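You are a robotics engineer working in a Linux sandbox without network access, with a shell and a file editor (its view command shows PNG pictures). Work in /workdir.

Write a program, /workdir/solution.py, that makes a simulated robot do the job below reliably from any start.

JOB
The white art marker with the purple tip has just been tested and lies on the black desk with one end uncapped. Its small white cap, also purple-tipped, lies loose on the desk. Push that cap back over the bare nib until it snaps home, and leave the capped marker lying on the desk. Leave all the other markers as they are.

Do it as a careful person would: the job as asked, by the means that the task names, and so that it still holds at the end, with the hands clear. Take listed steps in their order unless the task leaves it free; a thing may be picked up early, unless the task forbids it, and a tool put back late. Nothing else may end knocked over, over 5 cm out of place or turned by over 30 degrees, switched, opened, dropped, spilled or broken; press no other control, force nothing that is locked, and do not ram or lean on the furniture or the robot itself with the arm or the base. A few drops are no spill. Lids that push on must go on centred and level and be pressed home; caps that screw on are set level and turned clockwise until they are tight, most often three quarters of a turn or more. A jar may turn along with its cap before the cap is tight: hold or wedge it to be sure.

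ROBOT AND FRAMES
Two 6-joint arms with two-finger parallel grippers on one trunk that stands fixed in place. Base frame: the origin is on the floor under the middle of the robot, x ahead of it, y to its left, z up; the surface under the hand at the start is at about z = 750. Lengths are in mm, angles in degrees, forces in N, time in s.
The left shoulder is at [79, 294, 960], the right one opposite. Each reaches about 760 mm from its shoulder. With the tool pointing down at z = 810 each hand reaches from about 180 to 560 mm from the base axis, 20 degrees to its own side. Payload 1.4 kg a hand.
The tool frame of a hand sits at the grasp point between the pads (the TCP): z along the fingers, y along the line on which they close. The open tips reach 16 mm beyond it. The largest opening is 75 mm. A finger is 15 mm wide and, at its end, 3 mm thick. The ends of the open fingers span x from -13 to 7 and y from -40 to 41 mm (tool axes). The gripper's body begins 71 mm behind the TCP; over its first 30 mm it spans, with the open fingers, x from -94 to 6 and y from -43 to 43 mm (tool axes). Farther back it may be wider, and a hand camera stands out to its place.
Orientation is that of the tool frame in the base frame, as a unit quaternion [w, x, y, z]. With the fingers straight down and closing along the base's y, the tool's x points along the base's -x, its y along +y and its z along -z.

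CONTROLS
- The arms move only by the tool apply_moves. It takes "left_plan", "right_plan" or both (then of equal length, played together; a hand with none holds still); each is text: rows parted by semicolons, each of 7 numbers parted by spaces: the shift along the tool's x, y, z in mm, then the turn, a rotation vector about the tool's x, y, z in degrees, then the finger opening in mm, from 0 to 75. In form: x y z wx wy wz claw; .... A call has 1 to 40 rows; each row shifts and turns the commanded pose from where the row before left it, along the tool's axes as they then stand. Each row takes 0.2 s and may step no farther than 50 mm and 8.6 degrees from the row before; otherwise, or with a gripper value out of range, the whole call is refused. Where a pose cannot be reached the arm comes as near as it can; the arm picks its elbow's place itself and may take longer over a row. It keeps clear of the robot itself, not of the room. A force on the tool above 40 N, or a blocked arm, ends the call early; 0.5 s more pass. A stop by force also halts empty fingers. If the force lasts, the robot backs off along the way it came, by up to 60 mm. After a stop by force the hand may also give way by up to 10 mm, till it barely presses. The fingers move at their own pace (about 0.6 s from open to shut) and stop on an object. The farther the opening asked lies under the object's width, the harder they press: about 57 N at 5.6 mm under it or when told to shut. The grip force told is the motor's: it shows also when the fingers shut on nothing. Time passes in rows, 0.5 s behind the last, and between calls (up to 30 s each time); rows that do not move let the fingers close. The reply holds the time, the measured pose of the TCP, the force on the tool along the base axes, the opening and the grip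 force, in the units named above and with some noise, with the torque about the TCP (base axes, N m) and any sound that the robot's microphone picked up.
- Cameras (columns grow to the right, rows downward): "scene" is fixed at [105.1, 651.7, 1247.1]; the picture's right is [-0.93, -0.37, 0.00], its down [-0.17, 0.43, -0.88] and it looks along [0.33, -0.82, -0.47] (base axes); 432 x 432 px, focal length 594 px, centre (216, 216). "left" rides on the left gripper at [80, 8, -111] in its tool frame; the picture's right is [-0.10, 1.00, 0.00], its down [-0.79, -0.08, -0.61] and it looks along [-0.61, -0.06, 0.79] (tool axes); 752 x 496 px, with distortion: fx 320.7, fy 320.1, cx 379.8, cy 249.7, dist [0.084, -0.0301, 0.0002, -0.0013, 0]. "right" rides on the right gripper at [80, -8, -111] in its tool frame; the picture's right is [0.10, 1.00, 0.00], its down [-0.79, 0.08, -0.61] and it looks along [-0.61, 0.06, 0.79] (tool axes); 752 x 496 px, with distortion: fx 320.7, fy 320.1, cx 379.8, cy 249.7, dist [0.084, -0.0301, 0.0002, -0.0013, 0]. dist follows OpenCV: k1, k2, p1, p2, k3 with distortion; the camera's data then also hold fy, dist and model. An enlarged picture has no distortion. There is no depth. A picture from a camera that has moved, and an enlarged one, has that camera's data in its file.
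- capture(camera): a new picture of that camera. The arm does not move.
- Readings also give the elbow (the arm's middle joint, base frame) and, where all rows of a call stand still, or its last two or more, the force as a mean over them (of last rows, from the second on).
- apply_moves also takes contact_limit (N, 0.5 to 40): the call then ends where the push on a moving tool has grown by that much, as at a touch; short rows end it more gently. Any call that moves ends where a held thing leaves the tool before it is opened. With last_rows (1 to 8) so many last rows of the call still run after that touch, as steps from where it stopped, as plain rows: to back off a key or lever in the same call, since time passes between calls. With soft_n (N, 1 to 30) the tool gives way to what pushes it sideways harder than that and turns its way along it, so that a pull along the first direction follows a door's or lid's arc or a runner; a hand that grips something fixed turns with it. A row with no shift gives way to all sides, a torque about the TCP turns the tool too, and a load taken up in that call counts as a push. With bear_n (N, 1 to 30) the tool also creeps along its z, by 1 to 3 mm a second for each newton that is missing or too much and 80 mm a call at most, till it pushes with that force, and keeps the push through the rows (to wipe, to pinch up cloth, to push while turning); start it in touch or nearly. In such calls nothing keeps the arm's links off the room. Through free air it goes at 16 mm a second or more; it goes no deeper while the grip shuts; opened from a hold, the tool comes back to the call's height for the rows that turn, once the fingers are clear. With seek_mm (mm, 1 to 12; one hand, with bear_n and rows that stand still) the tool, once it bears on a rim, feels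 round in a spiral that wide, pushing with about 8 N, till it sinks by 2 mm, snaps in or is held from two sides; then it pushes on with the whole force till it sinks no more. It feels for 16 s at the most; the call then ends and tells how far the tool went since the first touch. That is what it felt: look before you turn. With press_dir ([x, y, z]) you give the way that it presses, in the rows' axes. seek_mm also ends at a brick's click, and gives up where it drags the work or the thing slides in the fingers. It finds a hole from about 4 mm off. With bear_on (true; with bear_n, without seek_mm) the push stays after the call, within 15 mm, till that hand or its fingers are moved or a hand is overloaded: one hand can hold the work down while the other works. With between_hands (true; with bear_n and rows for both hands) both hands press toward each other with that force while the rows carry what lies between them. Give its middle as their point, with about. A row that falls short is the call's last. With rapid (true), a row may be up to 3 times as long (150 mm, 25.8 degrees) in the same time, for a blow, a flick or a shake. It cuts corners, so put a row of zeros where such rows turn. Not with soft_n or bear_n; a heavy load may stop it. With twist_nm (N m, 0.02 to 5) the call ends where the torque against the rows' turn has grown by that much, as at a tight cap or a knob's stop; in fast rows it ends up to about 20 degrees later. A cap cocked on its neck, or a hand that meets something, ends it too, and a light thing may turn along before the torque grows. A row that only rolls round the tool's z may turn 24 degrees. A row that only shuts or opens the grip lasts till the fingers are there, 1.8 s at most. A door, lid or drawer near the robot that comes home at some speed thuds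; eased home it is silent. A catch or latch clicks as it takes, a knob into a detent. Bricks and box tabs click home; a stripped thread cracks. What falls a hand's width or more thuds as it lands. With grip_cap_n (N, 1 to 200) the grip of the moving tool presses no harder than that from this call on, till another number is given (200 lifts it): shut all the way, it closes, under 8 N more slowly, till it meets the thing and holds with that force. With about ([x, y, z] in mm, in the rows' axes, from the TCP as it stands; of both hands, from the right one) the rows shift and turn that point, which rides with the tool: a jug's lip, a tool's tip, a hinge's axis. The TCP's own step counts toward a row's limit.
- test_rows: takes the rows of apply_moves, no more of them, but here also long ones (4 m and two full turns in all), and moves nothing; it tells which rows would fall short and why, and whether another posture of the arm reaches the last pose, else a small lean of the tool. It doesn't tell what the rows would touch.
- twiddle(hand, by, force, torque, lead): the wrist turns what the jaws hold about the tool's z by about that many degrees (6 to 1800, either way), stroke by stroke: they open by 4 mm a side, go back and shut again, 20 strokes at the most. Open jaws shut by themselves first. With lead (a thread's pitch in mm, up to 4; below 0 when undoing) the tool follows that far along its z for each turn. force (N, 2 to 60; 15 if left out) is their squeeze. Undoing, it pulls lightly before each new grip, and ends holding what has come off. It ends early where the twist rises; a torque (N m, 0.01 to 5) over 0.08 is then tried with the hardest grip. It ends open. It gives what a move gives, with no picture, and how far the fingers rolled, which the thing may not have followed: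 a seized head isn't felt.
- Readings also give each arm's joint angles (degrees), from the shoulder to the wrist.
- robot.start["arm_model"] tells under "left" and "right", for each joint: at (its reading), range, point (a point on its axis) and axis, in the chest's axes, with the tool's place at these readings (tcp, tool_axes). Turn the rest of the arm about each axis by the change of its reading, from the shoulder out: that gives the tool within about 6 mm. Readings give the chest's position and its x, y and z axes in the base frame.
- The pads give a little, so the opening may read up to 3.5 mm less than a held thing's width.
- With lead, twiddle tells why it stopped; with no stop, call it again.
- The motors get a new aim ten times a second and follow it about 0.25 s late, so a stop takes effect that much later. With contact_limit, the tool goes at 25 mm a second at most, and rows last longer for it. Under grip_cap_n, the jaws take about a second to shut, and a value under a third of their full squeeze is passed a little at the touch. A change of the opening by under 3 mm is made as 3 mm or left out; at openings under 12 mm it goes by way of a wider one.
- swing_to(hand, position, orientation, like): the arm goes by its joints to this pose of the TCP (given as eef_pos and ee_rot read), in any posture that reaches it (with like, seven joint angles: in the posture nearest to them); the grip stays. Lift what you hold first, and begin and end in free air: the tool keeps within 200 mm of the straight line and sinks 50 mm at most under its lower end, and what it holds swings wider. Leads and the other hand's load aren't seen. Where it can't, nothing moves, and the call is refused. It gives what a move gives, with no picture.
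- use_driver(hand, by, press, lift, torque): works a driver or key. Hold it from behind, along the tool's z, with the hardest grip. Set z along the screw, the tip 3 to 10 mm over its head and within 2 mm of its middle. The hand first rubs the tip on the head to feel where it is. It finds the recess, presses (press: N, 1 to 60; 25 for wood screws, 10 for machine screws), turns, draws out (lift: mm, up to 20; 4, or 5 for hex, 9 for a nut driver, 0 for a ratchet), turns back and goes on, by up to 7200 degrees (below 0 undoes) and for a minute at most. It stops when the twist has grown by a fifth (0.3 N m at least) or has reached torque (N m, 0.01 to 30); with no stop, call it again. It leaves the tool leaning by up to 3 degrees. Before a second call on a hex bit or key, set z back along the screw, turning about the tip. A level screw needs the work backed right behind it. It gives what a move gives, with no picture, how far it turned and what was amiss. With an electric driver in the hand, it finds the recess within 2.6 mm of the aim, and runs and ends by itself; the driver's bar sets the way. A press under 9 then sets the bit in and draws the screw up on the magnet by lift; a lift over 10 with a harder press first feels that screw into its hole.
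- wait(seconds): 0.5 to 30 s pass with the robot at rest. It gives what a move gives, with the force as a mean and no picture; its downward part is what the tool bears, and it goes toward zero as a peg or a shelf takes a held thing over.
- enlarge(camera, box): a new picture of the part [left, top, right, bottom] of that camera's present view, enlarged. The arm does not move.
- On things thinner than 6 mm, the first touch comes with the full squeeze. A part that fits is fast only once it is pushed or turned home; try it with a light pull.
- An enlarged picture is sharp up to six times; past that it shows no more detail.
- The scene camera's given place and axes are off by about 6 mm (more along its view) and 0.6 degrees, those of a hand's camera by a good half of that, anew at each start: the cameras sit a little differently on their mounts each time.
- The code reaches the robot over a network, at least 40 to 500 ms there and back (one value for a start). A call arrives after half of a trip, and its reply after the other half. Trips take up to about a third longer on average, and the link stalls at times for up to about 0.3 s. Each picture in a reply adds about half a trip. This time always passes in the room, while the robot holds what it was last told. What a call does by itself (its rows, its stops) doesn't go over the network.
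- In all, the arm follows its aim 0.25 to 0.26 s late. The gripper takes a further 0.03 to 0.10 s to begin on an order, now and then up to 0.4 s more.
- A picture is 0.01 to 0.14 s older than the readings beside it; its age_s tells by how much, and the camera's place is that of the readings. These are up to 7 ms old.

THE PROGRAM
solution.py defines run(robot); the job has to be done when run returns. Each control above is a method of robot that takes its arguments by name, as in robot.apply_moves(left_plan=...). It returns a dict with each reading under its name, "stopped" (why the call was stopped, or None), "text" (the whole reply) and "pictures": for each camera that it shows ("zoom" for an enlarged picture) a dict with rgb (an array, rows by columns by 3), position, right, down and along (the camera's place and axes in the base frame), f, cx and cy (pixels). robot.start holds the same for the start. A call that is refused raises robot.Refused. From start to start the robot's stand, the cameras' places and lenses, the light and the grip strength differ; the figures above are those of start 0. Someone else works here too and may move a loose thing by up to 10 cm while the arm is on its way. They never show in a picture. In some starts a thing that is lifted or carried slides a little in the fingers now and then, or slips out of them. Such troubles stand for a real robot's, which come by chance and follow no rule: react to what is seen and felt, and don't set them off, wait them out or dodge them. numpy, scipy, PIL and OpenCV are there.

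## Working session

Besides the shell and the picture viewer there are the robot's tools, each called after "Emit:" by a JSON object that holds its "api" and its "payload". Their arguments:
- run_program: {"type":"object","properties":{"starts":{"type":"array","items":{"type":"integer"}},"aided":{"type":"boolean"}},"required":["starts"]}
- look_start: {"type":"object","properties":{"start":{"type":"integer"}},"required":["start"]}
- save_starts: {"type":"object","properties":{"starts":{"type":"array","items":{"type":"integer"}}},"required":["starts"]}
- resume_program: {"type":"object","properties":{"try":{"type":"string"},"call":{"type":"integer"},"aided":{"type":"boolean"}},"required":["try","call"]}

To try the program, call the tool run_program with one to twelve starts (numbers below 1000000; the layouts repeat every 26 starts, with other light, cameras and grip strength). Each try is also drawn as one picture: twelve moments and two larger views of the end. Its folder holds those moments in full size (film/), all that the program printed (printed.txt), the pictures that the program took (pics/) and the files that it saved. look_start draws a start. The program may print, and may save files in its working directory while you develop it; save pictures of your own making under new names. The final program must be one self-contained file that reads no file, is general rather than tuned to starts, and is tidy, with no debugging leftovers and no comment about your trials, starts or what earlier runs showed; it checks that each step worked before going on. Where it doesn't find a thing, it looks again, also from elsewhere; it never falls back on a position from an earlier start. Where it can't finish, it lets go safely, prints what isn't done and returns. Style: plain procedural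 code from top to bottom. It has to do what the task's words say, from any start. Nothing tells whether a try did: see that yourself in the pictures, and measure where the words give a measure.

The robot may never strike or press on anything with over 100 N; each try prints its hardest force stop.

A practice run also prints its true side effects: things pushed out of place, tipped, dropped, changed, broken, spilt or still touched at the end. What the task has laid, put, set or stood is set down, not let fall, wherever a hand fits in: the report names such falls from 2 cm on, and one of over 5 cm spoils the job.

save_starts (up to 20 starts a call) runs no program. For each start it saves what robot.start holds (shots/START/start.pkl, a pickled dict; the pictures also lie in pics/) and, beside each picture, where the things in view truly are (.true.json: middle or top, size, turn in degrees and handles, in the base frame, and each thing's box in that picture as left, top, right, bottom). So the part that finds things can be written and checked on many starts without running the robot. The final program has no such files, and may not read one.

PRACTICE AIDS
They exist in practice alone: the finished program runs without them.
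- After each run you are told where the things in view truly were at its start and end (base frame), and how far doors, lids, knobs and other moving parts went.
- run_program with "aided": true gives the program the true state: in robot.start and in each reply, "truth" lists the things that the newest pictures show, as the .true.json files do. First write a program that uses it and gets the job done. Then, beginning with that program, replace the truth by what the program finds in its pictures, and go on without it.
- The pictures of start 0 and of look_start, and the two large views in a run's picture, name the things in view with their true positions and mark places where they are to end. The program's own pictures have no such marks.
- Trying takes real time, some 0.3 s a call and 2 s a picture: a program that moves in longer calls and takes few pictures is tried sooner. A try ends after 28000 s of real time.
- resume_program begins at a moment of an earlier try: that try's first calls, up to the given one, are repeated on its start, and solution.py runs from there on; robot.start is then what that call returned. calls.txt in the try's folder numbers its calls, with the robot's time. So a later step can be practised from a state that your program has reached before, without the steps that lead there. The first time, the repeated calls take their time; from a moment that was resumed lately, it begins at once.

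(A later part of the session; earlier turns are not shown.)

```bash
cd /workdir; ls; ls dev; cat dev/build.sh; wc -l dev/p*.py solution.py
```

```text
dev
dev_v1
dev_v2
dev_v3
dev_v4
pics
runs
shots
solution.py
start0
base.py
build.sh
draw.py
e1.py
e2.py
e3.py
e4.py
e5.py
good_010.py
good_013.py
good_014.py
kin.py
mont.py
p0_dbg.py
p0_sab.py
p1_head.py
p2_vision.py
p3_arm.py
p4_task.py
story.py
supports.py
t_face.py
t_geo.py
t_hand.py
t_reach.py
t_view.py
test_find.py
util.py
cd /workdir
if [ "$1" = final ]; then cat dev/p1_head.py dev/p2_vision.py dev/p3_arm.py dev/p4_task.py | grep -v '#D$' > solution.py
else (cat dev/p1_head.py dev/p2_vision.py dev/draw.py dev/p0_dbg.py; echo "SCENES = ${1:-[]}; TWIST = ${2:-30}"; cat dev/p0_sab.py dev/p3_arm.py dev/p4_task.py) > solution.py; fi
python3 -c "import ast;ast.parse(open('/workdir/solution.py').read())"
    30 dev/p0_dbg.py
    43 dev/p0_sab.py
    70 dev/p1_head.py
   261 dev/p2_vision.py
   279 dev/p3_arm.py
   564 dev/p4_task.py
  1257 solution.py
  2504 total
```

```bash
cd /workdir; cat dev/p4_task.py
```

```text
# ---------------------------------------------------------------- finding the parts

SURVEY_PLACES = {       # x, y, the camera's side of the hand, and how far the fingers lean outward
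    "left": ((335, 130, 180, 0), (440, 150, 180, 20), (340, 10, 150, 0), (255, 110, 180, 0),
             (360, 290, 180, 0), (470, 40, 160, 30)),
    "right": ((360, -30, 180, 0), (450, -20, 200, 20), (330, 0, 230, 0), (255, -10, 200, 0),
              (340, -200, 180, 0), (470, -130, 180, 30))}
CLEAR_ON_DESK, CLEAR_IN_HAND = 0.55, 0.45       # the support from which a fit is believed


def posture(found):
    """0 for a lying part, -1 for a cap that stands on its mouth, 1 for one that stands on its top."""
    return int(np.round(found["axis"][2]))


def ends_of(body, found):
    return [found["point"], found["point"] - body["length"] * found["axis"]]


def distance_from(body, found, place):
    """The distance of a place from a part, seen from above."""
    return min(np.linalg.norm((found["point"] - s * found["axis"] - place)[:2])
               for s in np.linspace(0, body["length"], 12))


def park(hand):
    """Take a hand to its own side, out of the other's way; a held part stays near the desk."""
    place = np.array([350.0, -310.0 * hand["sign"], hand["desk"] + (55 if hand["held"] else 150)])
    rotation = hand["pose"][1]
    if rotation[2, 2] > -0.8 or joint_room(hand, place, rotation) < 5:
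        rotation = grip_axes(-UP, heading(180), 0)
    if np.linalg.norm(place - hand["pose"][0]) > 20:
        travel(hand, place, rotation, lowest=place[2])


def look_closely(hand, body, expected, spread):
    """Find a part on the desk again in an enlarged picture; None if it is not where expected."""
    pic = take_picture(hand, ends_of(body, expected), spread + 14)
    found = search(pic, body, expected, spread)
    dbg_pic("close", pic, [(body, found)])  #D
    return found if found["support"] > CLEAR_ON_DESK else None


def look_again(hand, body, expected, spread):
    found = look_closely(hand, body, expected, spread)
    if found is None:
        raise Setback("the %s is no longer where it was seen" % body["name"])
    return found


def survey(job, hand, body):
    """Look over the desk for a part, from one place after another. Note the other part if it shows."""
    hand["claw"] = OPEN
    marker = job["marker"]
    for x, y, azimuth, lean in SURVEY_PLACES[hand["name"]]:
        travel(hand, np.array([x, y, 925.0]), grip_axes(-UP, heading(azimuth), lean), lowest=860)
        pic = take_picture(hand)
        markers, spots = find_on_desk(pic, marker)
        dbg_pic("survey", pic, [(marker, f) for f in markers])  #D
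        sightings = [(marker, (look_closely(hand, marker, rough, 6.0) for rough in markers))]
        if marker is MARKER:
            sightings.append((CAP, (find_cap(take_picture(hand, [spot], 45.0), spot) for spot in spots[:5])))
        for part, looks in sightings:
            found = None if holder_of(job, part) else next(filter(None, looks), None)
            if found:
                job["on desk"][part["name"]] = (part, found, hand)
        if seen_by(job, body) is hand:
            return
    raise Setback("the %s was not found" % body["name"])


def held_pose(hand, tool=None):
    position, rotation = tool or hand["pose"]
    return dict(point=position + rotation @ hand["held"]["point"], axis=rotation @ hand["held"]["axis"])


def track_held(hand, pic, body):
    """Fit the held part in a picture, and note its place in the fingers anew if it has shifted."""
    expected = held_pose(hand, pic["tool"])
    found = search_in_fingers(pic, body, expected)
    shift = max(np.linalg.norm(found["point"] - expected["point"]), angle_between(found["axis"], expected["axis"]))
    if found["support"] > CLEAR_IN_HAND and shift > 1.2:
        position, rotation = pic["tool"]
        hand["held"].update(point=rotation.T @ (found["point"] - position), axis=rotation.T @ found["axis"])
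        log("   held", hand["name"], hand["held"]["point"], hand["held"]["axis"], "lean %.1f" % np.degrees(np.arctan2(*hand["held"]["axis"][[0, 2]])), "shift %.1f" % shift)  #D
    return found


def look_in_hand(hand):
    """See how the part sits in the fingers."""
    body = hand["held"]["body"]
    found = track_held(hand, take_picture(hand, ends_of(body, held_pose(hand)), 24.0), body)
    dbg_pic("inhand", found["pic"], [(body, found)])  #D
    return found


# ---------------------------------------------------------------- picking up and laying down

# A grip is (posture, way, lean, s, azimuth). The way is 1 if the working end points toward the
# camera and -1 if away from it, the lean is the angle between the fingers and the part, s is where
# the fingertips are, and azimuth is the camera's side of a standing cap.
# Grips come in groups, the most wanted first.
MARKER_JOIN_GRIPS = [[(0, 1, 90.0, 47.0, None)]]
CAP_JOIN_GRIPS = [[(-1, 1, lean, 11.0, azimuth) for azimuth in range(0, 360, 15)] for lean in (25.0, 40.0, 12.0)]
CAP_TOPPLING_GRIPS = [[(1, -1, lean, 14.0, azimuth) for azimuth in range(0, 360, 15)] for lean in (40.0, 25.0, 12.0)]
CAP_RAISING_GRIPS = [[(0, 1, 58.0, 15.0, None)]]
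SPARE_PLACES = {"left": ((360, 200), (370, 60), (330, 340)), "right": ((360, -50), (350, 30), (360, -200))}


def carrying_grips(body):
    """Grips that are good enough to move a part."""
    shifts = (0.0,) if body is CAP else (12.0, 32.0, -20.0)
    grips = [[(0, way, lean, body["length"] / 2 - way * shift, None) for way in (1, -1)]
             for lean in (90.0, 75.0, 105.0, 60.0, 120.0, 132.0) for shift in shifts]
    return CAP_JOIN_GRIPS + CAP_RAISING_GRIPS + CAP_TOPPLING_GRIPS + grips if body is CAP else grips


def grasp_pose(found, grip):
    standing, way, lean, s, azimuth = grip
    if standing:
        rotation = grip_axes(-UP, heading(azimuth), lean)
        return found["point"] - s * found["axis"] - rotation @ [2.5, 0, 16], rotation
    rotation = grip_axes(way * unit(found["axis"] * [1, 1, 0]), UP, lean)
    return found["point"] - s * found["axis"] - 6.5 * UP - rotation @ [-0.5, 0, 16], rotation


def seen_by(job, body):
    """The hand whose readings tell where a part lies on the desk, if any."""
    return job["on desk"].get(body["name"], [None])[-1]


def holder_of(job, body):
    return next((hand for hand in job["hands"] if hand["held"] and hand["held"]["body"] is body), None)


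def neighbours(job, body):
    return [(other, found) for other, found, _ in job["on desk"].values() if other is not body]


def room_at(hand, position, rotation):
    """The least room, in degrees or mm, that the joints and the hand have at a pose and above it."""
    places = [position + height * UP for height in (0, 30, 55)]
    return min(min(joint_room(hand, place, rotation), stand_clearance(place, rotation) - 4,
                   desk_clearance(place, rotation) - 8) for place in places)


def choose_grip(job, hand, body, found, groups):
    """From the first group that has one, the grip with the most room, also between things."""
    def room(grip):
        position, rotation = grasp_pose(found, grip)
        fingers = [position + rotation @ [0, y, 10] for y in (-24, 24)]
        gaps = [distance_from(*near, finger) - 12 for near in neighbours(job, body) for finger in fingers]
        return min([room_at(hand, position, rotation)] + gaps)

    for grips in groups:
        grips = [grip for grip in grips if grip[0] == posture(found)]
        if grips and max(map(room, grips)) > 5:
            return max(grips, key=room)
    return None


def grasp(job, hand, body, found, grip):
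    """Close in on a part by sight, shut the fingers, lift it and check that it came along."""
    position, rotation = grasp_pose(found, grip)
    hand["claw"] = AJAR
    travel(hand, position + 55 * UP, rotation, lowest=850)
    found = look_again(hand, body, found, 36.0)
    for height in (27, 8, 0, 0, 0) if body is CAP else (27, 0, 0, 0):
        position, rotation = grasp_pose(found, grip)
        miss = np.abs(row_between(hand["pose"], (position, rotation), 0)[:3])
        log("   grasp miss", height, np.array(row_between(hand["pose"], (position, rotation), 0)))  #D
        if (miss < ((1.5, 2.0, 1.5) if body is CAP else (4.0, 4.0, 2.0))).all():
            break
        go(hand, position + height * UP, rotation, pace=12.0, learn=height > 0 or posture(found) != 0)
        found = look_again(hand, body, found, 6.0)
    set_claw(hand, SHUT)
    if not THINNEST_GRIP < hand["opening"] < THICKEST_GRIP:
        raise Setback("the fingers missed the %s" % body["name"])
    position, rotation = hand["pose"]
    point, axis = rotation.T @ (found["point"] - position), rotation.T @ found["axis"]
    hand["held"] = dict(body=body, grip=grip, point=point * [1, 0, 1], axis=unit(axis * [1, 0, 1]), usable=True)
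    log("   held", hand["name"], hand["held"]["point"], hand["held"]["axis"], "lean %.1f" % np.degrees(np.arctan2(*hand["held"]["axis"][[0, 2]])))  #D
    hand["desk"] = min(end[2] for end in ends_of(body, found)) - (0 if posture(found) else 7)
    if body is MARKER and job["home"] is None:
        job["home"] = dict(point=found["point"], axis=unit(found["axis"] * [1, 1, 0]), hand=hand, grip=grip)
    go(hand, position + 30 * UP, rotation, pace=10.0)
    look_in_hand(hand)


def pick_up(job, hand, body, groups):
    """Find a part and take it in one of the grips; False if this hand cannot reach any."""
    park(other_hand(job, hand))
    if seen_by(job, body) is not hand:
        survey(job, hand, body)
    found = job["on desk"][body["name"]][1]
    if body is CAPPED and found["axis"] @ job["capped end"] < 0:     # its two ends look alike
        found.update(point=ends_of(body, found)[1], axis=-found["axis"])
    grip = choose_grip(job, hand, body, found, groups)
    log("   grip", hand["name"], body["name"], grip)  #D
    if grip:
        del job["on desk"][body["name"]]
        grasp(job, hand, body, found, grip)
    return grip is not None


def other_hand(job, hand):
    return job["hands"][hand is job["hands"][0]]


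def tool_pose_for(hand, point, axis, camera_side):
    """The tool pose that puts the held part's point and axis there."""
    held = hand["held"]
    own = grip_axes(held["axis"], held["grip"][1] * np.cross([0, 1, 0], held["axis"]), 0)
    rotation = grip_axes(axis, camera_side, 0) @ own.T
    return point - rotation @ held["point"], rotation


def resting_pose(hand, place, axis, camera_side):
    """The tool pose in which the held part, with its middle over a place, just touches the desk."""
    half = hand["held"]["body"]["length"] / 2
    height = hand["desk"] + half * abs(axis[2]) + 7 * np.linalg.norm(axis[:2])
    return tool_pose_for(hand, np.array([place[0], place[1], height]) + half * axis, axis, camera_side)


def release(job, hand):
    if hand["held"]["body"] is CAPPED:
        job["capped end"] = held_pose(hand)["axis"]
    hand["held"] = None


def lay_down(job, hand, place, axis, camera_side=UP):
    """Carry the held part to a place, lower it until the desk stops the hand, and let go."""
    body = hand["held"]["body"]
    position, rotation = resting_pose(hand, place, axis, camera_side)
    travel(hand, position + 28 * UP, rotation, lowest=position[2] + 38)
    look_in_hand(hand)
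    position, rotation = resting_pose(hand, place, axis, camera_side)
    if room_at(hand, position, rotation) < -5:
        raise Setback("the %s has swung in the fingers" % body["name"])
    for depth in range(-12, 37, 4):
        before = hand["pose"][0][2]
        go(hand, position - depth * UP, rotation, pace=8.0, learn=False)
        height = hand["pose"][0][2]
        log("   down", depth, "lag %.1f step %.1f" % (height - position[2] + depth, before - height))  #D
        if height - (position[2] - depth) > 4.0 and before - height < 1.5:
            break
    else:
        raise Setback("the desk was not felt under the %s" % body["name"])
    job["on desk"][body["name"]] = (body, held_pose(hand), None if body is CAP else hand)
    go(hand, *hand["pose"], learn=False)
    release(job, hand)
    set_claw(hand, AJAR)
    go(hand, hand["pose"][0] + 50 * UP, rotation, pace=15.0)


def lay_aside(job, hand, taker):
    """Set the held part down at a free place: a cap on its mouth if the hand can tilt that far,
    or else lying so that the taker can grip it either way, or else with the fingers straight down."""
    held, body = hand["held"], hand["held"]["body"]
    plumb = grip_axes(-UP, heading(180), 0)
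    choices = []
    for x, y in SPARE_PLACES[taker["name"]]:
        place = np.array([x, y, REST_Z])
        across = unit(np.cross(taker["shoulder"] - place, UP)) * taker["sign"]
        inward = unit((hand["shoulder"] - place) * [1, 1, 0])
        attitudes = [(unit(np.tan(np.radians(tilt)) * inward - UP), inward) for tilt in (0, 12) if body is CAP]
        attitudes += [(across, UP), (-across, UP)]
        attitudes += [(plumb @ held["axis"], plumb @ np.cross([0, held["grip"][1], 0], held["axis"]))]
        free = min([140] + [distance_from(*near, place) for near in neighbours(job, body)]) - body["length"] / 2
        choices += [(room_at(hand, *resting_pose(hand, place, *attitude)) > 3, free > 45, -rank, free, (place, *attitude))
                    for rank, attitude in enumerate(attitudes)]
    log("   aside", max(choices, key=lambda choice: choice[:4]))  #D
    lay_down(job, hand, *max(choices, key=lambda choice: choice[:4])[4])


def fetch(job, hand, body, groups):
    """Get a part into a hand in one of the grips. Where the wrist cannot turn that far or the arm
    cannot reach, the part is first taken some other way and set down at a better place."""
    other = other_hand(job, hand)
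    for _ in range(8):
        holder = holder_of(job, body)
        if holder is hand and hand["held"]["usable"] and any(hand["held"]["grip"] in grips for grips in groups):
            return
        if holder:
            park(other_hand(job, holder))
            lay_aside(job, holder, hand)
        elif not pick_up(job, hand, body, groups + carrying_grips(body)):
            if other["held"]:
                park(hand)
                lay_aside(job, other, other)
            if not pick_up(job, other, body, carrying_grips(body)):
                break
    raise Setback("the %s could not be taken in a useful grip" % body["name"])


# ---------------------------------------------------------------- joining

JOINT_PLACES = ((390, 140), (400, 110), (385, 175))     # of the nib; each gives another background
JOINT_HEIGHT = 82.0
JOINT_AXIS = heading(-80, 24)
CAMERA_ROLL = {"left": 22.0, "right": -57.0}            # about that axis, from straight above
FREE_END = {"left": (37.0, 80.0), "right": (10.0, 26.0)}    # how far a part may stand out of the pads
STAGES = (4.0, -4.0, -11.0, -18.0)                      # gaps from the nib to the cap's mouth


def camera_side(hand):
    sideways = unit(np.cross(UP, JOINT_AXIS))
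    roll = np.radians(CAMERA_ROLL[hand["name"]])
    return np.cos(roll) * np.cross(JOINT_AXIS, sideways) + np.sin(roll) * sideways


def joining_pose(hand, point):
    """The tool pose that puts the working end there, along the joint's axis, if the grip allows."""
    held = hand["held"]
    pose = tool_pose_for(hand, point, -hand["sign"] * JOINT_AXIS, camera_side(hand))
    least, most = FREE_END[hand["name"]]
    if not least < (held["point"] - [0, 0, 12]) @ held["axis"] < most or room_at(hand, *pose) < 0:
        held["usable"] = False
        raise Setback("the %s has shifted too far in the fingers" % held["body"]["name"])
    return pose


def hold_out(hand, point, lowest):
    travel(hand, *joining_pose(hand, point), lowest=lowest)
    if look_in_hand(hand)["support"] < CLEAR_IN_HAND:
        hand["held"]["usable"] = False
        raise Setback("the %s does not show in the fingers" % hand["held"]["body"]["name"])


def view_joint(job, hand, gap, spread):
    """The marker and the cap in one hand's picture. job["skew"] is how far the right arm's
    readings put a place from where the left arm's readings put it."""
    is_left = hand["name"] == "left"
    own = held_pose(hand)
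    facing = dict(point=held_pose(other_hand(job, hand))["point"] + hand["sign"] * job["skew"], axis=-own["axis"])
    marker, cap = (own, facing) if is_left else (facing, own)
    pic = take_picture(hand, ends_of(CAP, cap) + [marker["point"], marker["point"] - 105 * marker["axis"]], 12 + spread)
    bare_part = stretch(MARKER, 1 - gap, 112)
    own_body, facing_body = (bare_part, stretch(CAP, 0, 9)) if is_left else (CAP, bare_part)
    own, facing = track_held(hand, pic, own_body), search(pic, facing_body, facing, spread, 8 + spread / 4)
    dbg_pic("joint", pic, [(own_body, own), (facing_body, facing)])  #D
    if min(own["support"], facing["support"]) < CLEAR_IN_HAND:
        raise Setback("the %s camera does not show the cap and the nib clearly" % hand["name"])
    return (own, facing) if is_left else (facing, own)


def measure_joint(job, cameras, gap, spread):
    """The marker's axis, the mouth's offset from the nib and the cap's tilt from that axis, as the
    right arm reads them. Each view counts mainly across both the axis and its line of sight."""
    views = [view_joint(job, hand, gap, spread) for hand in cameras]
    axis = views[0][0]["axis"]
    offset_weight, offset_sum, tilt_weight, tilt_sum = np.zeros((3, 3)), 0, np.zeros((3, 3)), 0
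    for marker, cap in views:
        spin = Rotation.align_vectors([axis], [marker["axis"]])[0].as_matrix()
        ray = spin @ unit(cap["point"] - cap["pic"]["position"])
        across = unit(np.cross(axis, ray))
        weight = np.outer(across, across) + 0.02 * np.eye(3) - 0.0198 * np.outer(ray, ray)
        offset_weight += weight
        offset_sum += weight @ spin @ (cap["point"] - marker["point"])
        weight = np.outer(across, across) + 0.01 * np.eye(3)
        tilt_weight += weight
        tilt_sum += np.outer(across, across) @ spin @ (-cap["axis"] - marker["axis"])
    offset = np.linalg.solve(offset_weight, offset_sum)
    left, right = job["hands"]
    job["skew"] = held_pose(right)["point"] - offset - held_pose(left)["point"]
    log("JOINT gap %.2f" % (offset @ axis), "lat", offset - (offset @ axis) * axis, "tilt", np.degrees(np.linalg.solve(tilt_weight, tilt_sum)), "skew", job["skew"])  #D
    return axis, offset, np.linalg.solve(tilt_weight, tilt_sum)


def steer_cap(right, axis, offset, tilt, gap):
    """Move the cap so that its mouth is on the marker's axis, gap mm before the nib."""
    position, rotation = right["pose"]
    mouth = held_pose(right)["point"]
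    spin = Rotation.from_rotvec(np.cross(tilt, axis)).as_matrix()
    position, rotation = mouth + gap * axis - offset + spin @ (position - mouth), spin @ rotation
    if room_at(right, position, rotation) < -3:
        right["held"]["usable"] = False
        raise Setback("the right hand cannot bring the cap into line")
    for _ in range(2):
        go(right, position, rotation, pace=6.0)
        if np.linalg.norm(right["pose"][0] - position) < 1.7:
            break


def bring_together(job, place):
    """Hold the marker out, and the cap before its nib and in line with it."""
    left, right = job["hands"]
    nib = np.array([*place, left["desk"] + JOINT_HEIGHT])
    hold_out(left, nib, lowest=0.0)
    go(left, *joining_pose(left, nib))
    aside = nib + 20 * camera_side(right)
    hold_out(right, aside + 90 * JOINT_AXIS, lowest=820.0)
    job["joining"], job["skew"] = True, np.zeros(3)
    go(right, *joining_pose(right, aside + 45 * JOINT_AXIS))
    steer_cap(right, *measure_joint(job, [right], 45.0, 40.0), 20.0)
    steer_cap(right, *measure_joint(job, [right], 20.0, 10.0), 12.0)


def slide_on(job):
    """Slide the cap over the nib in stages, going on only while the two are in line."""
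    left, right = job["hands"]
    goal, gap, spread = 12.0, 12.0, 10.0
    for _ in range(16):
        axis, offset, tilt = measure_joint(job, [right, left], goal, spread)
        progress, gap, spread = gap - offset @ axis, offset @ axis, 4.0
        aside = np.linalg.norm(offset - gap * axis)
        if gap < 0:
            tilt = np.zeros(3)
            if aside > 6:
                raise Setback("the cap has passed beside the nib")
        if aside < 2 and (gap < STAGES[-1] + 1.5 or gap < STAGES[-2] - 2.5 and progress < 1):
            return axis
        if gap > STAGES[0] + 3 or aside < 1.8 and np.linalg.norm(tilt) < np.radians(3):
            goal = next(stage for stage in STAGES if stage < gap - 1.5)
        else:
            goal = gap if gap < -2 else STAGES[0]
        steer_cap(right, axis, offset, tilt, goal)
    raise Setback("the cap would not slide over the nib")


def joint_give(hand, point, force):
    """How far each joint's command must lead for the hand to exert a force at a point."""
    q = joints_for(hand, *hand["pose"])
    position, rotation = pose_for(hand, q)
    local = rotation.T @ (point - position)
    torques = []
    for nudge in np.eye(6) * 0.01:
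        moved, turned = pose_for(hand, q + nudge)
        torques.append(force @ (moved + turned @ local - point) / np.radians(0.01) / 1000)
    return np.degrees(np.array(torques) / JOINT_STIFFNESS)


def press_home(job, axis):
    """Press both hands toward each other, harder step by step, until the cap snaps."""
    left, right = job["hands"]
    pushes = [(hand, joints_for(hand, *hand["command"]), joint_give(hand, held_pose(hand)["point"], way))
              for hand, way in ((left, held_pose(left)["axis"]), (right, -axis))]

    def push(forces):
        return send(*[(hand, [rest + force * give for force in forces]) for hand, rest, give in pushes])

    def spacing():
        return (held_pose(right)["point"] - held_pose(left)["point"]) @ axis

    first, force, heard = spacing(), 0.0, ""
    while force < 32 and "snap" not in heard and first - spacing() < 11 + 0.5 * force:
        heard += push(force + np.array([1, 2, 3, 4, 4.0]))
        force += 4
        log("PRESS", force, "travel %.1f" % (first - spacing()))  #D
    heard += push(np.linspace(force, 0, 2 + int(force / 3))[1:])
    if "snap" not in heard:
        raise Setback("the cap did not snap home")
    right["held"] = None
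    note_marker(job, CAPPED)


def note_marker(job, body):
    """From now on the left hand holds the marker with its cap, or again without it."""
    held = job["hands"][0]["held"]
    held.update(body=body, point=held["point"] + (body["length"] - job["marker"]["length"]) * held["axis"])
    job["marker"] = body


def draw_apart(job):
    """Take the right hand straight back from the nib, with the cap if it is still loose."""
    right = job["hands"][1]
    job["joining"] = False
    if not right["held"]:
        set_claw(right, AJAR)
    go(right, right["pose"][0] + 70 * JOINT_AXIS + 10 * UP, right["pose"][1], pace=12.0)


def check_cap(job):
    """See that the cap has stayed on the marker, now that the right hand has let go."""
    marker = look_in_hand(job["hands"][0])
    cap = fit(marker["pic"], CAP, marker["point"] - CAP["length"] * marker["axis"], -marker["axis"], 2.0, 2.0)
    dbg_pic("check", marker["pic"], [(CAP, cap)])  #D
    if cap["support"] < CLEAR_IN_HAND:
        note_marker(job, MARKER)
        raise Setback("the cap has come off again")


# ---------------------------------------------------------------- the job

def put_back(job):
    """Lay the marker where and how it lay, and check it there."""
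    home, body = job["home"], job["marker"]
    hand, axis = home["hand"], home["axis"]
    place = home["point"] + (body["length"] / 2 - MARKER["length"]) * axis
    park(other_hand(job, hand))
    fetch(job, hand, body, [[home["grip"]]])
    lay_down(job, hand, place, axis)
    found = look_again(hand, body, job["on desk"].pop(body["name"])[1], 10.0)
    middle = np.mean(ends_of(body, found), axis=0)
    if np.linalg.norm((middle - place)[:2]) > 25 or angle_between(found["axis"], axis) > 15:
        raise Setback("the %s has moved off its place" % body["name"])


def recover(job):
    """After a setback: see what the hands still hold, ease them, and take them clear of the work."""
    job["on desk"] = {name: (body, found, None) for name, (body, found, _) in job["on desk"].items()}
    reply = job["hands"][0]["robot"].wait(seconds=1.0)
    for hand in job["hands"]:
        note_readings(hand, reply)
        if hand["held"] and hand["opening"] < THINNEST_GRIP:
            release(job, hand)
    send(*[(hand, np.linspace(joints_for(hand, *hand["command"]), joints_for(hand, *hand["pose"]) + hand["sag"], 4))
           for hand in job["hands"]])
    if job["joining"]:
        draw_apart(job)
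    for hand in job["hands"]:
        position, rotation = hand["pose"]
        if not hand["held"] and position[2] < DESK_Z + 90:
            set_claw(hand, AJAR)
            go(hand, position + 60 * UP, rotation, pace=15.0)


def let_go_safely(job):
    for hand in job["hands"][::-1]:
        try:
            if hand["held"]:
                lay_aside(job, hand, hand)
            park(hand)
        except Setback as setback:
            print("The %s hand could not be cleared: %s." % (hand["name"], setback))


def run(robot):
    left, right = new_hand(robot, "left"), new_hand(robot, "right")
    job = {"hands": (left, right), "marker": MARKER, "on desk": {}, "home": None,
           "capped end": JOINT_AXIS, "joining": False, "skew": np.zeros(3)}
    joins, in_place = 0, False
    for attempt in range(12):
        try:
            if attempt == 0:
                calibrate_camera(left)
                calibrate_camera(right)
                scramble(job)  #D
            else:
                recover(job)
            if job["marker"] is MARKER and attempt < 9:
                fetch(job, left, MARKER, MARKER_JOIN_GRIPS)
                fetch(job, right, CAP, CAP_JOIN_GRIPS)
                fetch(job, left, MARKER, MARKER_JOIN_GRIPS)     # in case it was laid aside meanwhile
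                joins += 1
                bring_together(job, JOINT_PLACES[(joins - 1) % len(JOINT_PLACES)])
                press_home(job, slide_on(job))
                draw_apart(job)
                check_cap(job)
            if job["home"]:
                put_back(job)
            in_place = True
            break
        except Setback as setback:
            log("SETBACK", setback)  #D
            print("t=%.0f" % DBG["t"], end=" ")  #D
            print("Trying again: %s." % setback)
    let_go_safely(job)
    if job["marker"] is MARKER:
        print("Not done: the cap is not on the marker.")
    elif not in_place:
        print("Not done: the cap is home, but the marker is not back in its place.")
    else:
        print("The cap is home and the marker lies on the desk.")
```

```bash
cd /workdir; cat dev/p1_head.py dev/p2_vision.py
```

```text
"""Push the loose cap back on the purple-tipped art marker and leave the marker on the desk.

The left hand holds the marker and the right hand the cap, each with the working end toward
its own camera. The two cameras then watch the joint from two sides and steer the parts into
line. Lengths are in mm, angles in degrees, forces in N.
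"""
import cv2
import numpy as np
from scipy.ndimage import gaussian_filter1d, map_coordinates
from scipy.spatial.transform import Rotation

UP = np.array([0.0, 0.0, 1.0])
DESK_Z = 750.0
REST_Z = DESK_Z + 7.0           # axis height of a lying marker or cap

# The parts are round bodies. A pose is (point, axis): the point is the nib's tip or the middle
# of the cap's mouth, the axis points out of that end, and s runs from there into the body.
# sides: s and radius at both ends of a stretch, its colour, the number of samples on it.
# rims: s, radius, colour, the way it faces along the axis, whether the body ends there.
WHITE, PURPLE = 0, 1
SEAT = 22.0                     # s on the marker where the mouth of a closed cap sits
MARKER = dict(
    name="marker", length=143.0,
    sides=[(2.0, 1.1, 5.0, 1.55, PURPLE, 2), (7.5, 3.4, 10.5, 3.7, WHITE, 3),
           (14.0, 5.1, 19.5, 5.1, WHITE, 5), (26.0, 7.3, 108.0, 7.3, WHITE, 24),
           (115.0, 7.3, 134.0, 7.3, WHITE, 5), (138.5, 6.7, 141.5, 6.1, PURPLE, 2)],
    rims=[(0.2, 0.3, PURPLE, 1, True), (23.4, 7.3, WHITE, 1, False),
          (110.7, 7.3, WHITE, -1, False), (137.0, 7.2, WHITE, -1, False),
          (143.0, 5.6, PURPLE, -1, True)])
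CAP = dict(
    name="cap", length=31.0,
    sides=[(1.0, 7.3, 8.5, 7.3, WHITE, 8), (10.5, 7.3, 24.0, 7.3, WHITE, 8), (26.2, 6.7, 28.8, 6.1, PURPLE, 3)],
    rims=[(0.0, 7.2, WHITE, 1, True), (25.0, 7.2, WHITE, -1, False),
          (30.1, 5.6, PURPLE, -1, True)])
CAPPED = dict(                  # its point is the closed end of the cap
    name="capped marker", length=152.0,
    sides=[(1.5, 6.1, 4.5, 6.7, PURPLE, 3), (9.0, 7.3, 28.0, 7.3, WHITE, 5),
           (35.0, 7.3, 117.0, 7.3, WHITE, 24), (124.0, 7.3, 143.0, 7.3, WHITE, 5),
           (147.5, 6.7, 150.5, 6.1, PURPLE, 3)],
    rims=[(0.0, 5.6, PURPLE, 1, True), (6.0, 7.2, WHITE, 1, False), (32.4, 7.3, WHITE, 1, False),
          (119.7, 7.3, WHITE, -1, False), (146.0, 7.2, WHITE, -1, False),
          (152.0, 5.6, PURPLE, -1, True)])
RIM_ANGLES = np.radians(np.linspace(-54, 54, 7))


# ---------------------------------------------------------------- geometry

def unit(v):
    return v / np.linalg.norm(v, axis=-1, keepdims=True)


def turn(axis, degrees):
    return Rotation.from_rotvec(np.radians(degrees) * np.asarray(axis, float)).as_matrix()


def heading(azimuth, pitch=0.0):
    azimuth, pitch = np.radians(azimuth), np.radians(pitch)
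    return np.array([np.cos(pitch) * np.cos(azimuth), np.cos(pitch) * np.sin(azimuth), np.sin(pitch)])


def angle_between(a, b):
    return np.degrees(np.arccos(np.clip(a @ b, -1, 1)))


def stretch(body, low, high):
    """The body with only those of its edges that lie between two places along it."""
    return dict(body, sides=[side for side in body["sides"] if low <= side[0] and side[2] <= high],
                rims=[rim for rim in body["rims"] if low <= rim[0] <= high])


# ---------------------------------------------------------------- pictures

def project(pic, points):
    d = points - pic["position"]
    depth = np.maximum(d @ pic["along"], 1.0)
    x, y = d @ pic["right"] / depth, d @ pic["down"] / depth
    if pic.get("dist") is not None:
        k1, k2, p1, p2, k3 = pic["dist"]
        r2 = np.minimum(x * x + y * y, 2.5)
        gain = 1 + k1 * r2 + k2 * r2 ** 2 + k3 * r2 ** 3
        x, y = (x * gain + 2 * p1 * x * y + p2 * (r2 + 2 * x * x),
                y * gain + p1 * (r2 + 2 * y * y) + 2 * p2 * x * y)
    return np.stack([pic["cx"] + pic["f"] * x, pic["cy"] + pic.get("fy", pic["f"]) * y], -1)


def sight_line(pic, pixel):
    x = (pixel[0] - pic["cx"]) / pic["f"]
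    y = (pixel[1] - pic["cy"]) / pic.get("fy", pic["f"])
    if pic.get("dist") is not None:
        x, y = cv2.undistortPoints(np.array([[[x, y]]]), np.eye(3), np.array(pic["dist"], float))[0, 0]
    return unit(pic["along"] + x * pic["right"] + y * pic["down"])


def prepare(pic):
    """Add the two layers that the parts are found in: brightness and purpleness."""
    rgb = cv2.GaussianBlur(pic["rgb"].astype(np.float32), (0, 0), 0.7)
    coarse = rgb[::4, ::4].reshape(-1, 3) + 5
    rgb /= np.clip(np.median(coarse / coarse[:, 1:2], axis=0), 0.75, 1.33).astype(np.float32)
    red, green, blue = cv2.split(rgb)
    purple = np.minimum(blue - green, 2.2 * (red - green)) / (blue + green + 30)
    purple[red > 1.15 * blue + 8] = 0
    return dict(pic, layers=np.stack([green, np.maximum(purple, 0)]))


def sample(pic, points, colour):
    """The value of each point in its layer; nan outside the picture."""
    pixels = project(pic, points) - 0.5
    values = np.empty(pixels.shape[:-1])
    colour = np.broadcast_to(colour, values.shape)
    for layer in (WHITE, PURPLE):
        chosen = colour == layer
        values[chosen] = map_coordinates(pic["layers"][layer], pixels[chosen].T[::-1], order=1, cval=np.nan)
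    return values


def contrast(inner, outer, colour):
    return np.where(colour == WHITE, (inner - outer) / (inner + outer + 20), 0.7 * (inner - outer))


def outline(body, point, axis, eye):
    """The edge points of a body as seen from eye; point and axis may be stacks of poses.

    lobes tells how each point moves if the body is thicker or a little three-cornered, and
    face holds points on the side that is turned to the eye."""
    point, axis = np.asarray(point)[..., None, :], np.asarray(axis)[..., None, :]
    eye_along = np.sum((eye - point) * axis, -1)
    radial = eye - point - eye_along[..., None] * axis
    toward = unit(radial)
    across = np.cross(axis, toward)

    def spokes(angle):
        return np.cos(angle)[..., None] * toward + np.sin(angle)[..., None] * across

    s, r, slope, colour, side = np.array(
        [(s0 + (s1 - s0) * t, r0 + (r1 - r0) * t, (r1 - r0) / (s1 - s0), c, side)
         for s0, r0, s1, r1, c, n in body["sides"] for t in np.linspace(0, 1, n) for side in (-1, 1)]).T
    angle = side * np.arccos(np.clip((r - slope * (s + eye_along)) / np.linalg.norm(radial, axis=-1), -0.95, 0.95))
    side_points = point - s[:, None] * axis + r[:, None] * spokes(angle)
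    side_normals = unit(spokes(angle) + slope[:, None] * axis)

    rim_s, rim_r, rim_colour, facing, ends, rim_angle = np.array(
        [(*rim, a) for rim in body["rims"] for a in (RIM_ANGLES if rim[1] > 1 else [0, 0])], float).T
    rim_angle = rim_angle + np.pi * (ends * facing * (eye_along + rim_s) > 0)
    rim_points = point - rim_s[:, None] * axis + rim_r[:, None] * spokes(rim_angle)
    rim_normals = unit(np.cross(np.cross(axis, spokes(rim_angle)), rim_points - eye))
    rim_normals *= np.sign(facing * np.sum(rim_normals * axis, -1))[..., None]

    normals, angles = np.concatenate([side_normals, rim_normals], -2), np.concatenate([angle, rim_angle], -1)
    outward = (np.r_[r, rim_r] > 5.5) * np.sum(spokes(angles) * normals, -1)
    return dict(points=np.concatenate([side_points, rim_points], -2), normals=normals,
                colour=np.r_[colour, rim_colour].astype(int), on_rim=np.arange(len(s) + len(rim_s)) >= len(s),
                lobes=outward[..., None] * np.stack([angles ** 0, np.cos(3 * angles), np.sin(3 * angles)], -1),
                face=point - s[:, None] * axis + r[:, None] * spokes(angle / 3), face_colour=colour)


def rating(pic, shape, votes):
    """A score up to 1 from the votes of the edge points on the sides, the rims and the purple
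    parts, and from whether the body's face is purple where it should be and nowhere else."""
    white = shape["colour"] == WHITE
    sides, rims = (votes[..., white & (shape["on_rim"] == on_rim)].mean(-1) for on_rim in (False, True))
    wanted = shape["face_colour"] == PURPLE
    if not wanted.any():
        return 0.6 * sides + 0.4 * rims
    purple = np.nan_to_num(sample(pic, shape["face"], PURPLE)) > 0.1
    paint = np.clip(purple[..., wanted].mean(-1) - 3 * purple[..., ~wanted].mean(-1), 0, 1)
    return 0.4 * sides + 0.3 * rims + 0.1 * votes[..., ~white].mean(-1) + 0.2 * paint


def likeness(pic, body, points, axes):
    """A rough score for each of many poses."""
    shape = outline(body, points, axes, pic["position"])
    inner, outer = (sample(pic, shape["points"] + k * shape["normals"], shape["colour"]) for k in (-1.5, 1.5))
    return rating(pic, shape, np.nan_to_num(np.tanh(contrast(inner, outer, shape["colour"]) / 0.2)))


def find_edges(pic, edge, normal, colour, reach, blur):
    """How far along its normal each edge point really lies, and whether an edge shows there."""
    step = blur / 2
    count = int(reach / step) + 4
    offsets = np.arange(-count, count + 1) * step
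    values = sample(pic, edge[:, None] + offsets[:, None] * normal[:, None], colour[:, None])
    in_view = ~np.isnan(values).any(1)
    values = np.nan_to_num(values)
    fall = -gaussian_filter1d(values, 2, axis=1, order=1, mode="nearest")
    best = 4 + np.argmax((fall * np.exp(-0.5 * (offsets / reach) ** 2))[:, 4:-4], axis=1)
    rows = np.arange(len(edge))
    before, peak, after = (fall[rows, best + k] for k in (-1, 0, 1))
    shift = np.clip(0.5 * (after - before) / np.maximum(2 * peak - before - after, 1e-6), -1, 1)
    strength = contrast(values[rows, best - 4], values[rows, best + 4], colour)
    return offsets[best] + step * shift, in_view & (strength > 0.055)


def fit(pic, body, point, axis, depth_sd=15.0, tilt_sd=6.0, in_fingers=False):
    """Lay the body's outline on the edges in the picture, starting from a near pose.

    The distance and the tilt along the line of sight are drawn toward their first values, and
    a body in the fingers is drawn to the plane midway between the pads."""
    eye = pic["position"]
    middle = point - axis * body["length"] / 2
    first_middle, first_axis = middle, axis
    view = unit(middle - eye)
    pixel = (middle - eye) @ pic["along"] / pic["f"]
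    prior = np.diag(1 / np.array([30, 30, 30, np.radians(tilt_sd), np.radians(30), 0.06, 0.4, 0.4]))
    prior[:3, :3] += np.outer(view, view) / depth_sd
    lobes = np.zeros(3)
    for reach in (4.0, 3.0, 2.2, 1.5, 1.2, 0.9, 0.9):
        shape = outline(body, middle + axis * body["length"] / 2, axis, eye)
        normal = shape["normals"]
        edge = shape["points"] + (shape["lobes"] @ lobes)[:, None] * normal
        offset, seen = find_edges(pic, edge, normal, shape["colour"], max(reach, 2 * pixel),
                                  max(0.7 * pixel, 0.12 * reach))
        sideways = unit(np.cross(axis, view))
        inward = np.cross(sideways, axis)
        moment = np.cross(edge - middle, normal)
        jacobian = np.c_[normal, moment @ sideways, moment @ inward, shape["lobes"]]
        back = np.cross(axis, first_axis)
        ties, pull = prior, prior @ np.r_[first_middle - middle, back @ sideways, back @ inward, -lobes]
        if in_fingers:
            position, closing = pic["tool"][0], pic["tool"][1][:, 1]
            swing = np.cross(axis, closing)
            ties = np.r_[ties, [np.r_[closing, 0, 0, 0, 0, 0] / 0.2,
                                np.r_[0, 0, 0, swing @ sideways, swing @ inward, 0, 0, 0] / np.radians(0.4)]]
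            pull = np.r_[pull, closing @ (position - middle) / 0.2, -closing @ axis / np.radians(0.4)]
        change = np.zeros(8)
        for scale in (reach, reach / 2, reach / 3, reach / 4):
            weight = seen / (1 + ((offset - jacobian @ change) / scale) ** 2) / 0.6
            change = np.linalg.lstsq(np.r_[jacobian * weight[:, None], ties],
                                     np.r_[offset * weight, pull], rcond=None)[0]
        middle = middle + change[:3]
        axis = Rotation.from_rotvec(change[3] * sideways + change[4] * inward).apply(axis)
        lobes += change[5:]
    matched = seen & (np.abs(offset - jacobian @ change) < max(0.5, 0.7 * pixel))
    return dict(point=middle + axis * body["length"] / 2, axis=axis, pic=pic,
                held=matched, lobes=lobes,  #D
                support=rating(pic, shape, matched))


def best_fit(pic, body, points, axes, **priors):
    """The best of the fits that start from the three likeliest of many poses."""
    scores = np.concatenate([likeness(pic, body, points[i:i + 1000], axes[i:i + 1000])
                             for i in range(0, len(points), 1000)])
    fits = []
    for _ in range(3):
        best = np.argmax(scores)
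        fits.append(fit(pic, body, points[best], axes[best], **priors))
        scores[np.linalg.norm(points - points[best], axis=1) < 3.5] = -1
    return max(fits, key=lambda found: found["support"])


def search(pic, body, near, spread, twist=8.0):
    """Fit a body that lies within spread mm and twist degrees of a pose, across the view."""
    middle = near["point"] - near["axis"] * body["length"] / 2
    view = unit(middle - pic["position"])
    sideways = unit(np.cross(near["axis"], view))
    steps = np.arange(-spread, spread + 0.1, 2.0)
    shifts = np.array([a * sideways + b * np.cross(sideways, view) for a in steps for b in steps])
    turns = np.linspace(-twist, twist, 1 + 2 * int(np.ceil(twist * body["length"] / 330)))
    axes = np.repeat([turn(view, a) @ near["axis"] for a in turns], len(shifts), 0)
    points = middle + np.tile(shifts, (len(turns), 1)) + axes * body["length"] / 2
    return best_fit(pic, body, points, axes, tilt_sd=5.0)


def search_in_fingers(pic, body, near):
    """Fit a held body, which may have slid or swung between the pads since it was last seen."""
    found = fit(pic, body, near["point"], near["axis"], depth_sd=1.5, tilt_sd=2.0, in_fingers=True)
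    if found["support"] > 0.72:
        return found
    position, rotation = pic["tool"]
    pivot, closing = position + rotation @ [0, 0, 10], rotation[:, 1]
    poses = [(pivot + spin @ (near["point"] - pivot + slide * near["axis"]) + sink * rotation[:, 2],
              spin @ near["axis"])
             for spin in (turn(closing, a) for a in np.arange(-30, 31, 3))
             for slide in np.arange(-20, 21, 2) for sink in (-3, 0, 3)]
    moved = best_fit(pic, body, *np.array(poses).swapaxes(0, 1), depth_sd=3.0, in_fingers=True)
    return moved if moved["support"] > found["support"] + 0.1 else found


def runs_on(pic, cap):
    """Whether a white barrel goes on from this cap's mouth, or that place is out of view."""
    view = unit(cap["point"] - pic["position"])
    sideways = unit(np.cross(cap["axis"], view))
    line = cap["point"] + np.array([-8, -4, 0, 3, 12, 16, 20, 24.0])[:, None] * np.cross(view, sideways)
    middle, one, other = (sample(pic, line + k * sideways, WHITE) for k in (0, -11, 11))
    if np.isnan(middle[:5]).any():
        return True
    beyond = np.nanmedian(middle[4:])
    return beyond > 0.65 * middle[:4].max() and beyond > 1.2 * np.nanmedian(np.fmin(one, other)[4:])


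def find_cap(pic, spot):
    """The loose cap that lies, or stands on either end, where a spot shows; None if there is none."""
    eye = pic["position"]
    fits = [search(pic, CAP, dict(point=eye + k * (spot - eye) + axis * CAP["length"] / 2, axis=axis), 16.0, 22.0)
            for axis in [-UP, UP] + [heading(azimuth) for azimuth in range(0, 360, 45)] for k in (0.86, 0.96, 1.06)]
    cap = max(fits, key=lambda cap: cap["support"] - (0.3 < abs(cap["axis"][2]) < 0.92))
    dbg_pic("cap", pic, [(CAP, cap)])  #D
    return cap if cap["support"] > 0.65 and not runs_on(pic, cap) else None


def desk_spots(pic, mask, least, most):
    """Where the patches of a mask show on the desk, if in reach and of a size within so many square mm."""
    eye, spots = pic["position"], []
    _, _, stats, centres = cv2.connectedComponentsWithStats(mask.astype(np.uint8))
    for area, centre in zip(stats[1:, cv2.CC_STAT_AREA], centres[1:] + 0.5):
        ray = sight_line(pic, centre)
        spot = eye + ray * (REST_Z - eye[2]) / min(ray[2], -0.01)
        size = area * ((spot - eye) @ pic["along"] / pic["f"]) ** 2
        if least < size < most and 150 < spot[0] < 610 and -330 < spot[1] < 450:
            spots.append(spot)
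    return spots


def find_on_desk(pic, marker_body):
    """The markers with a purple end that a picture shows, best first, and the other spots
    where something purple, or white and small, may be a loose cap."""
    eye, markers, spots = pic["position"], [], []
    flat = np.array([heading(azimuth) for azimuth in np.arange(0, 360, 1.5)])
    for spot in desk_spots(pic, pic["layers"][PURPLE] > 0.13, 22, 700):
        ends = np.repeat([eye + k * (spot - eye) for k in (0.88, 0.94, 1.0, 1.06, 1.12)], len(flat), 0)
        axes = np.tile(flat, (5, 1))
        points = ends + axes * (marker_body["length"] - 2.5)
        best = np.argmax(likeness(pic, marker_body, points, axes))
        marker = fit(pic, marker_body, points[best], axes[best], tilt_sd=4.0)
        if marker["support"] > 0.5:
            markers.append(marker)
        else:
            spots.append(spot)
    grey = pic["layers"][WHITE]
    spots += [spot for spot in desk_spots(pic, grey > 1.5 * np.median(grey) + 30, 120, 900)
              if all(np.linalg.norm(spot - other) > 20 for other in spots)]
    return sorted(markers, key=lambda found: -found["support"]), spots
```

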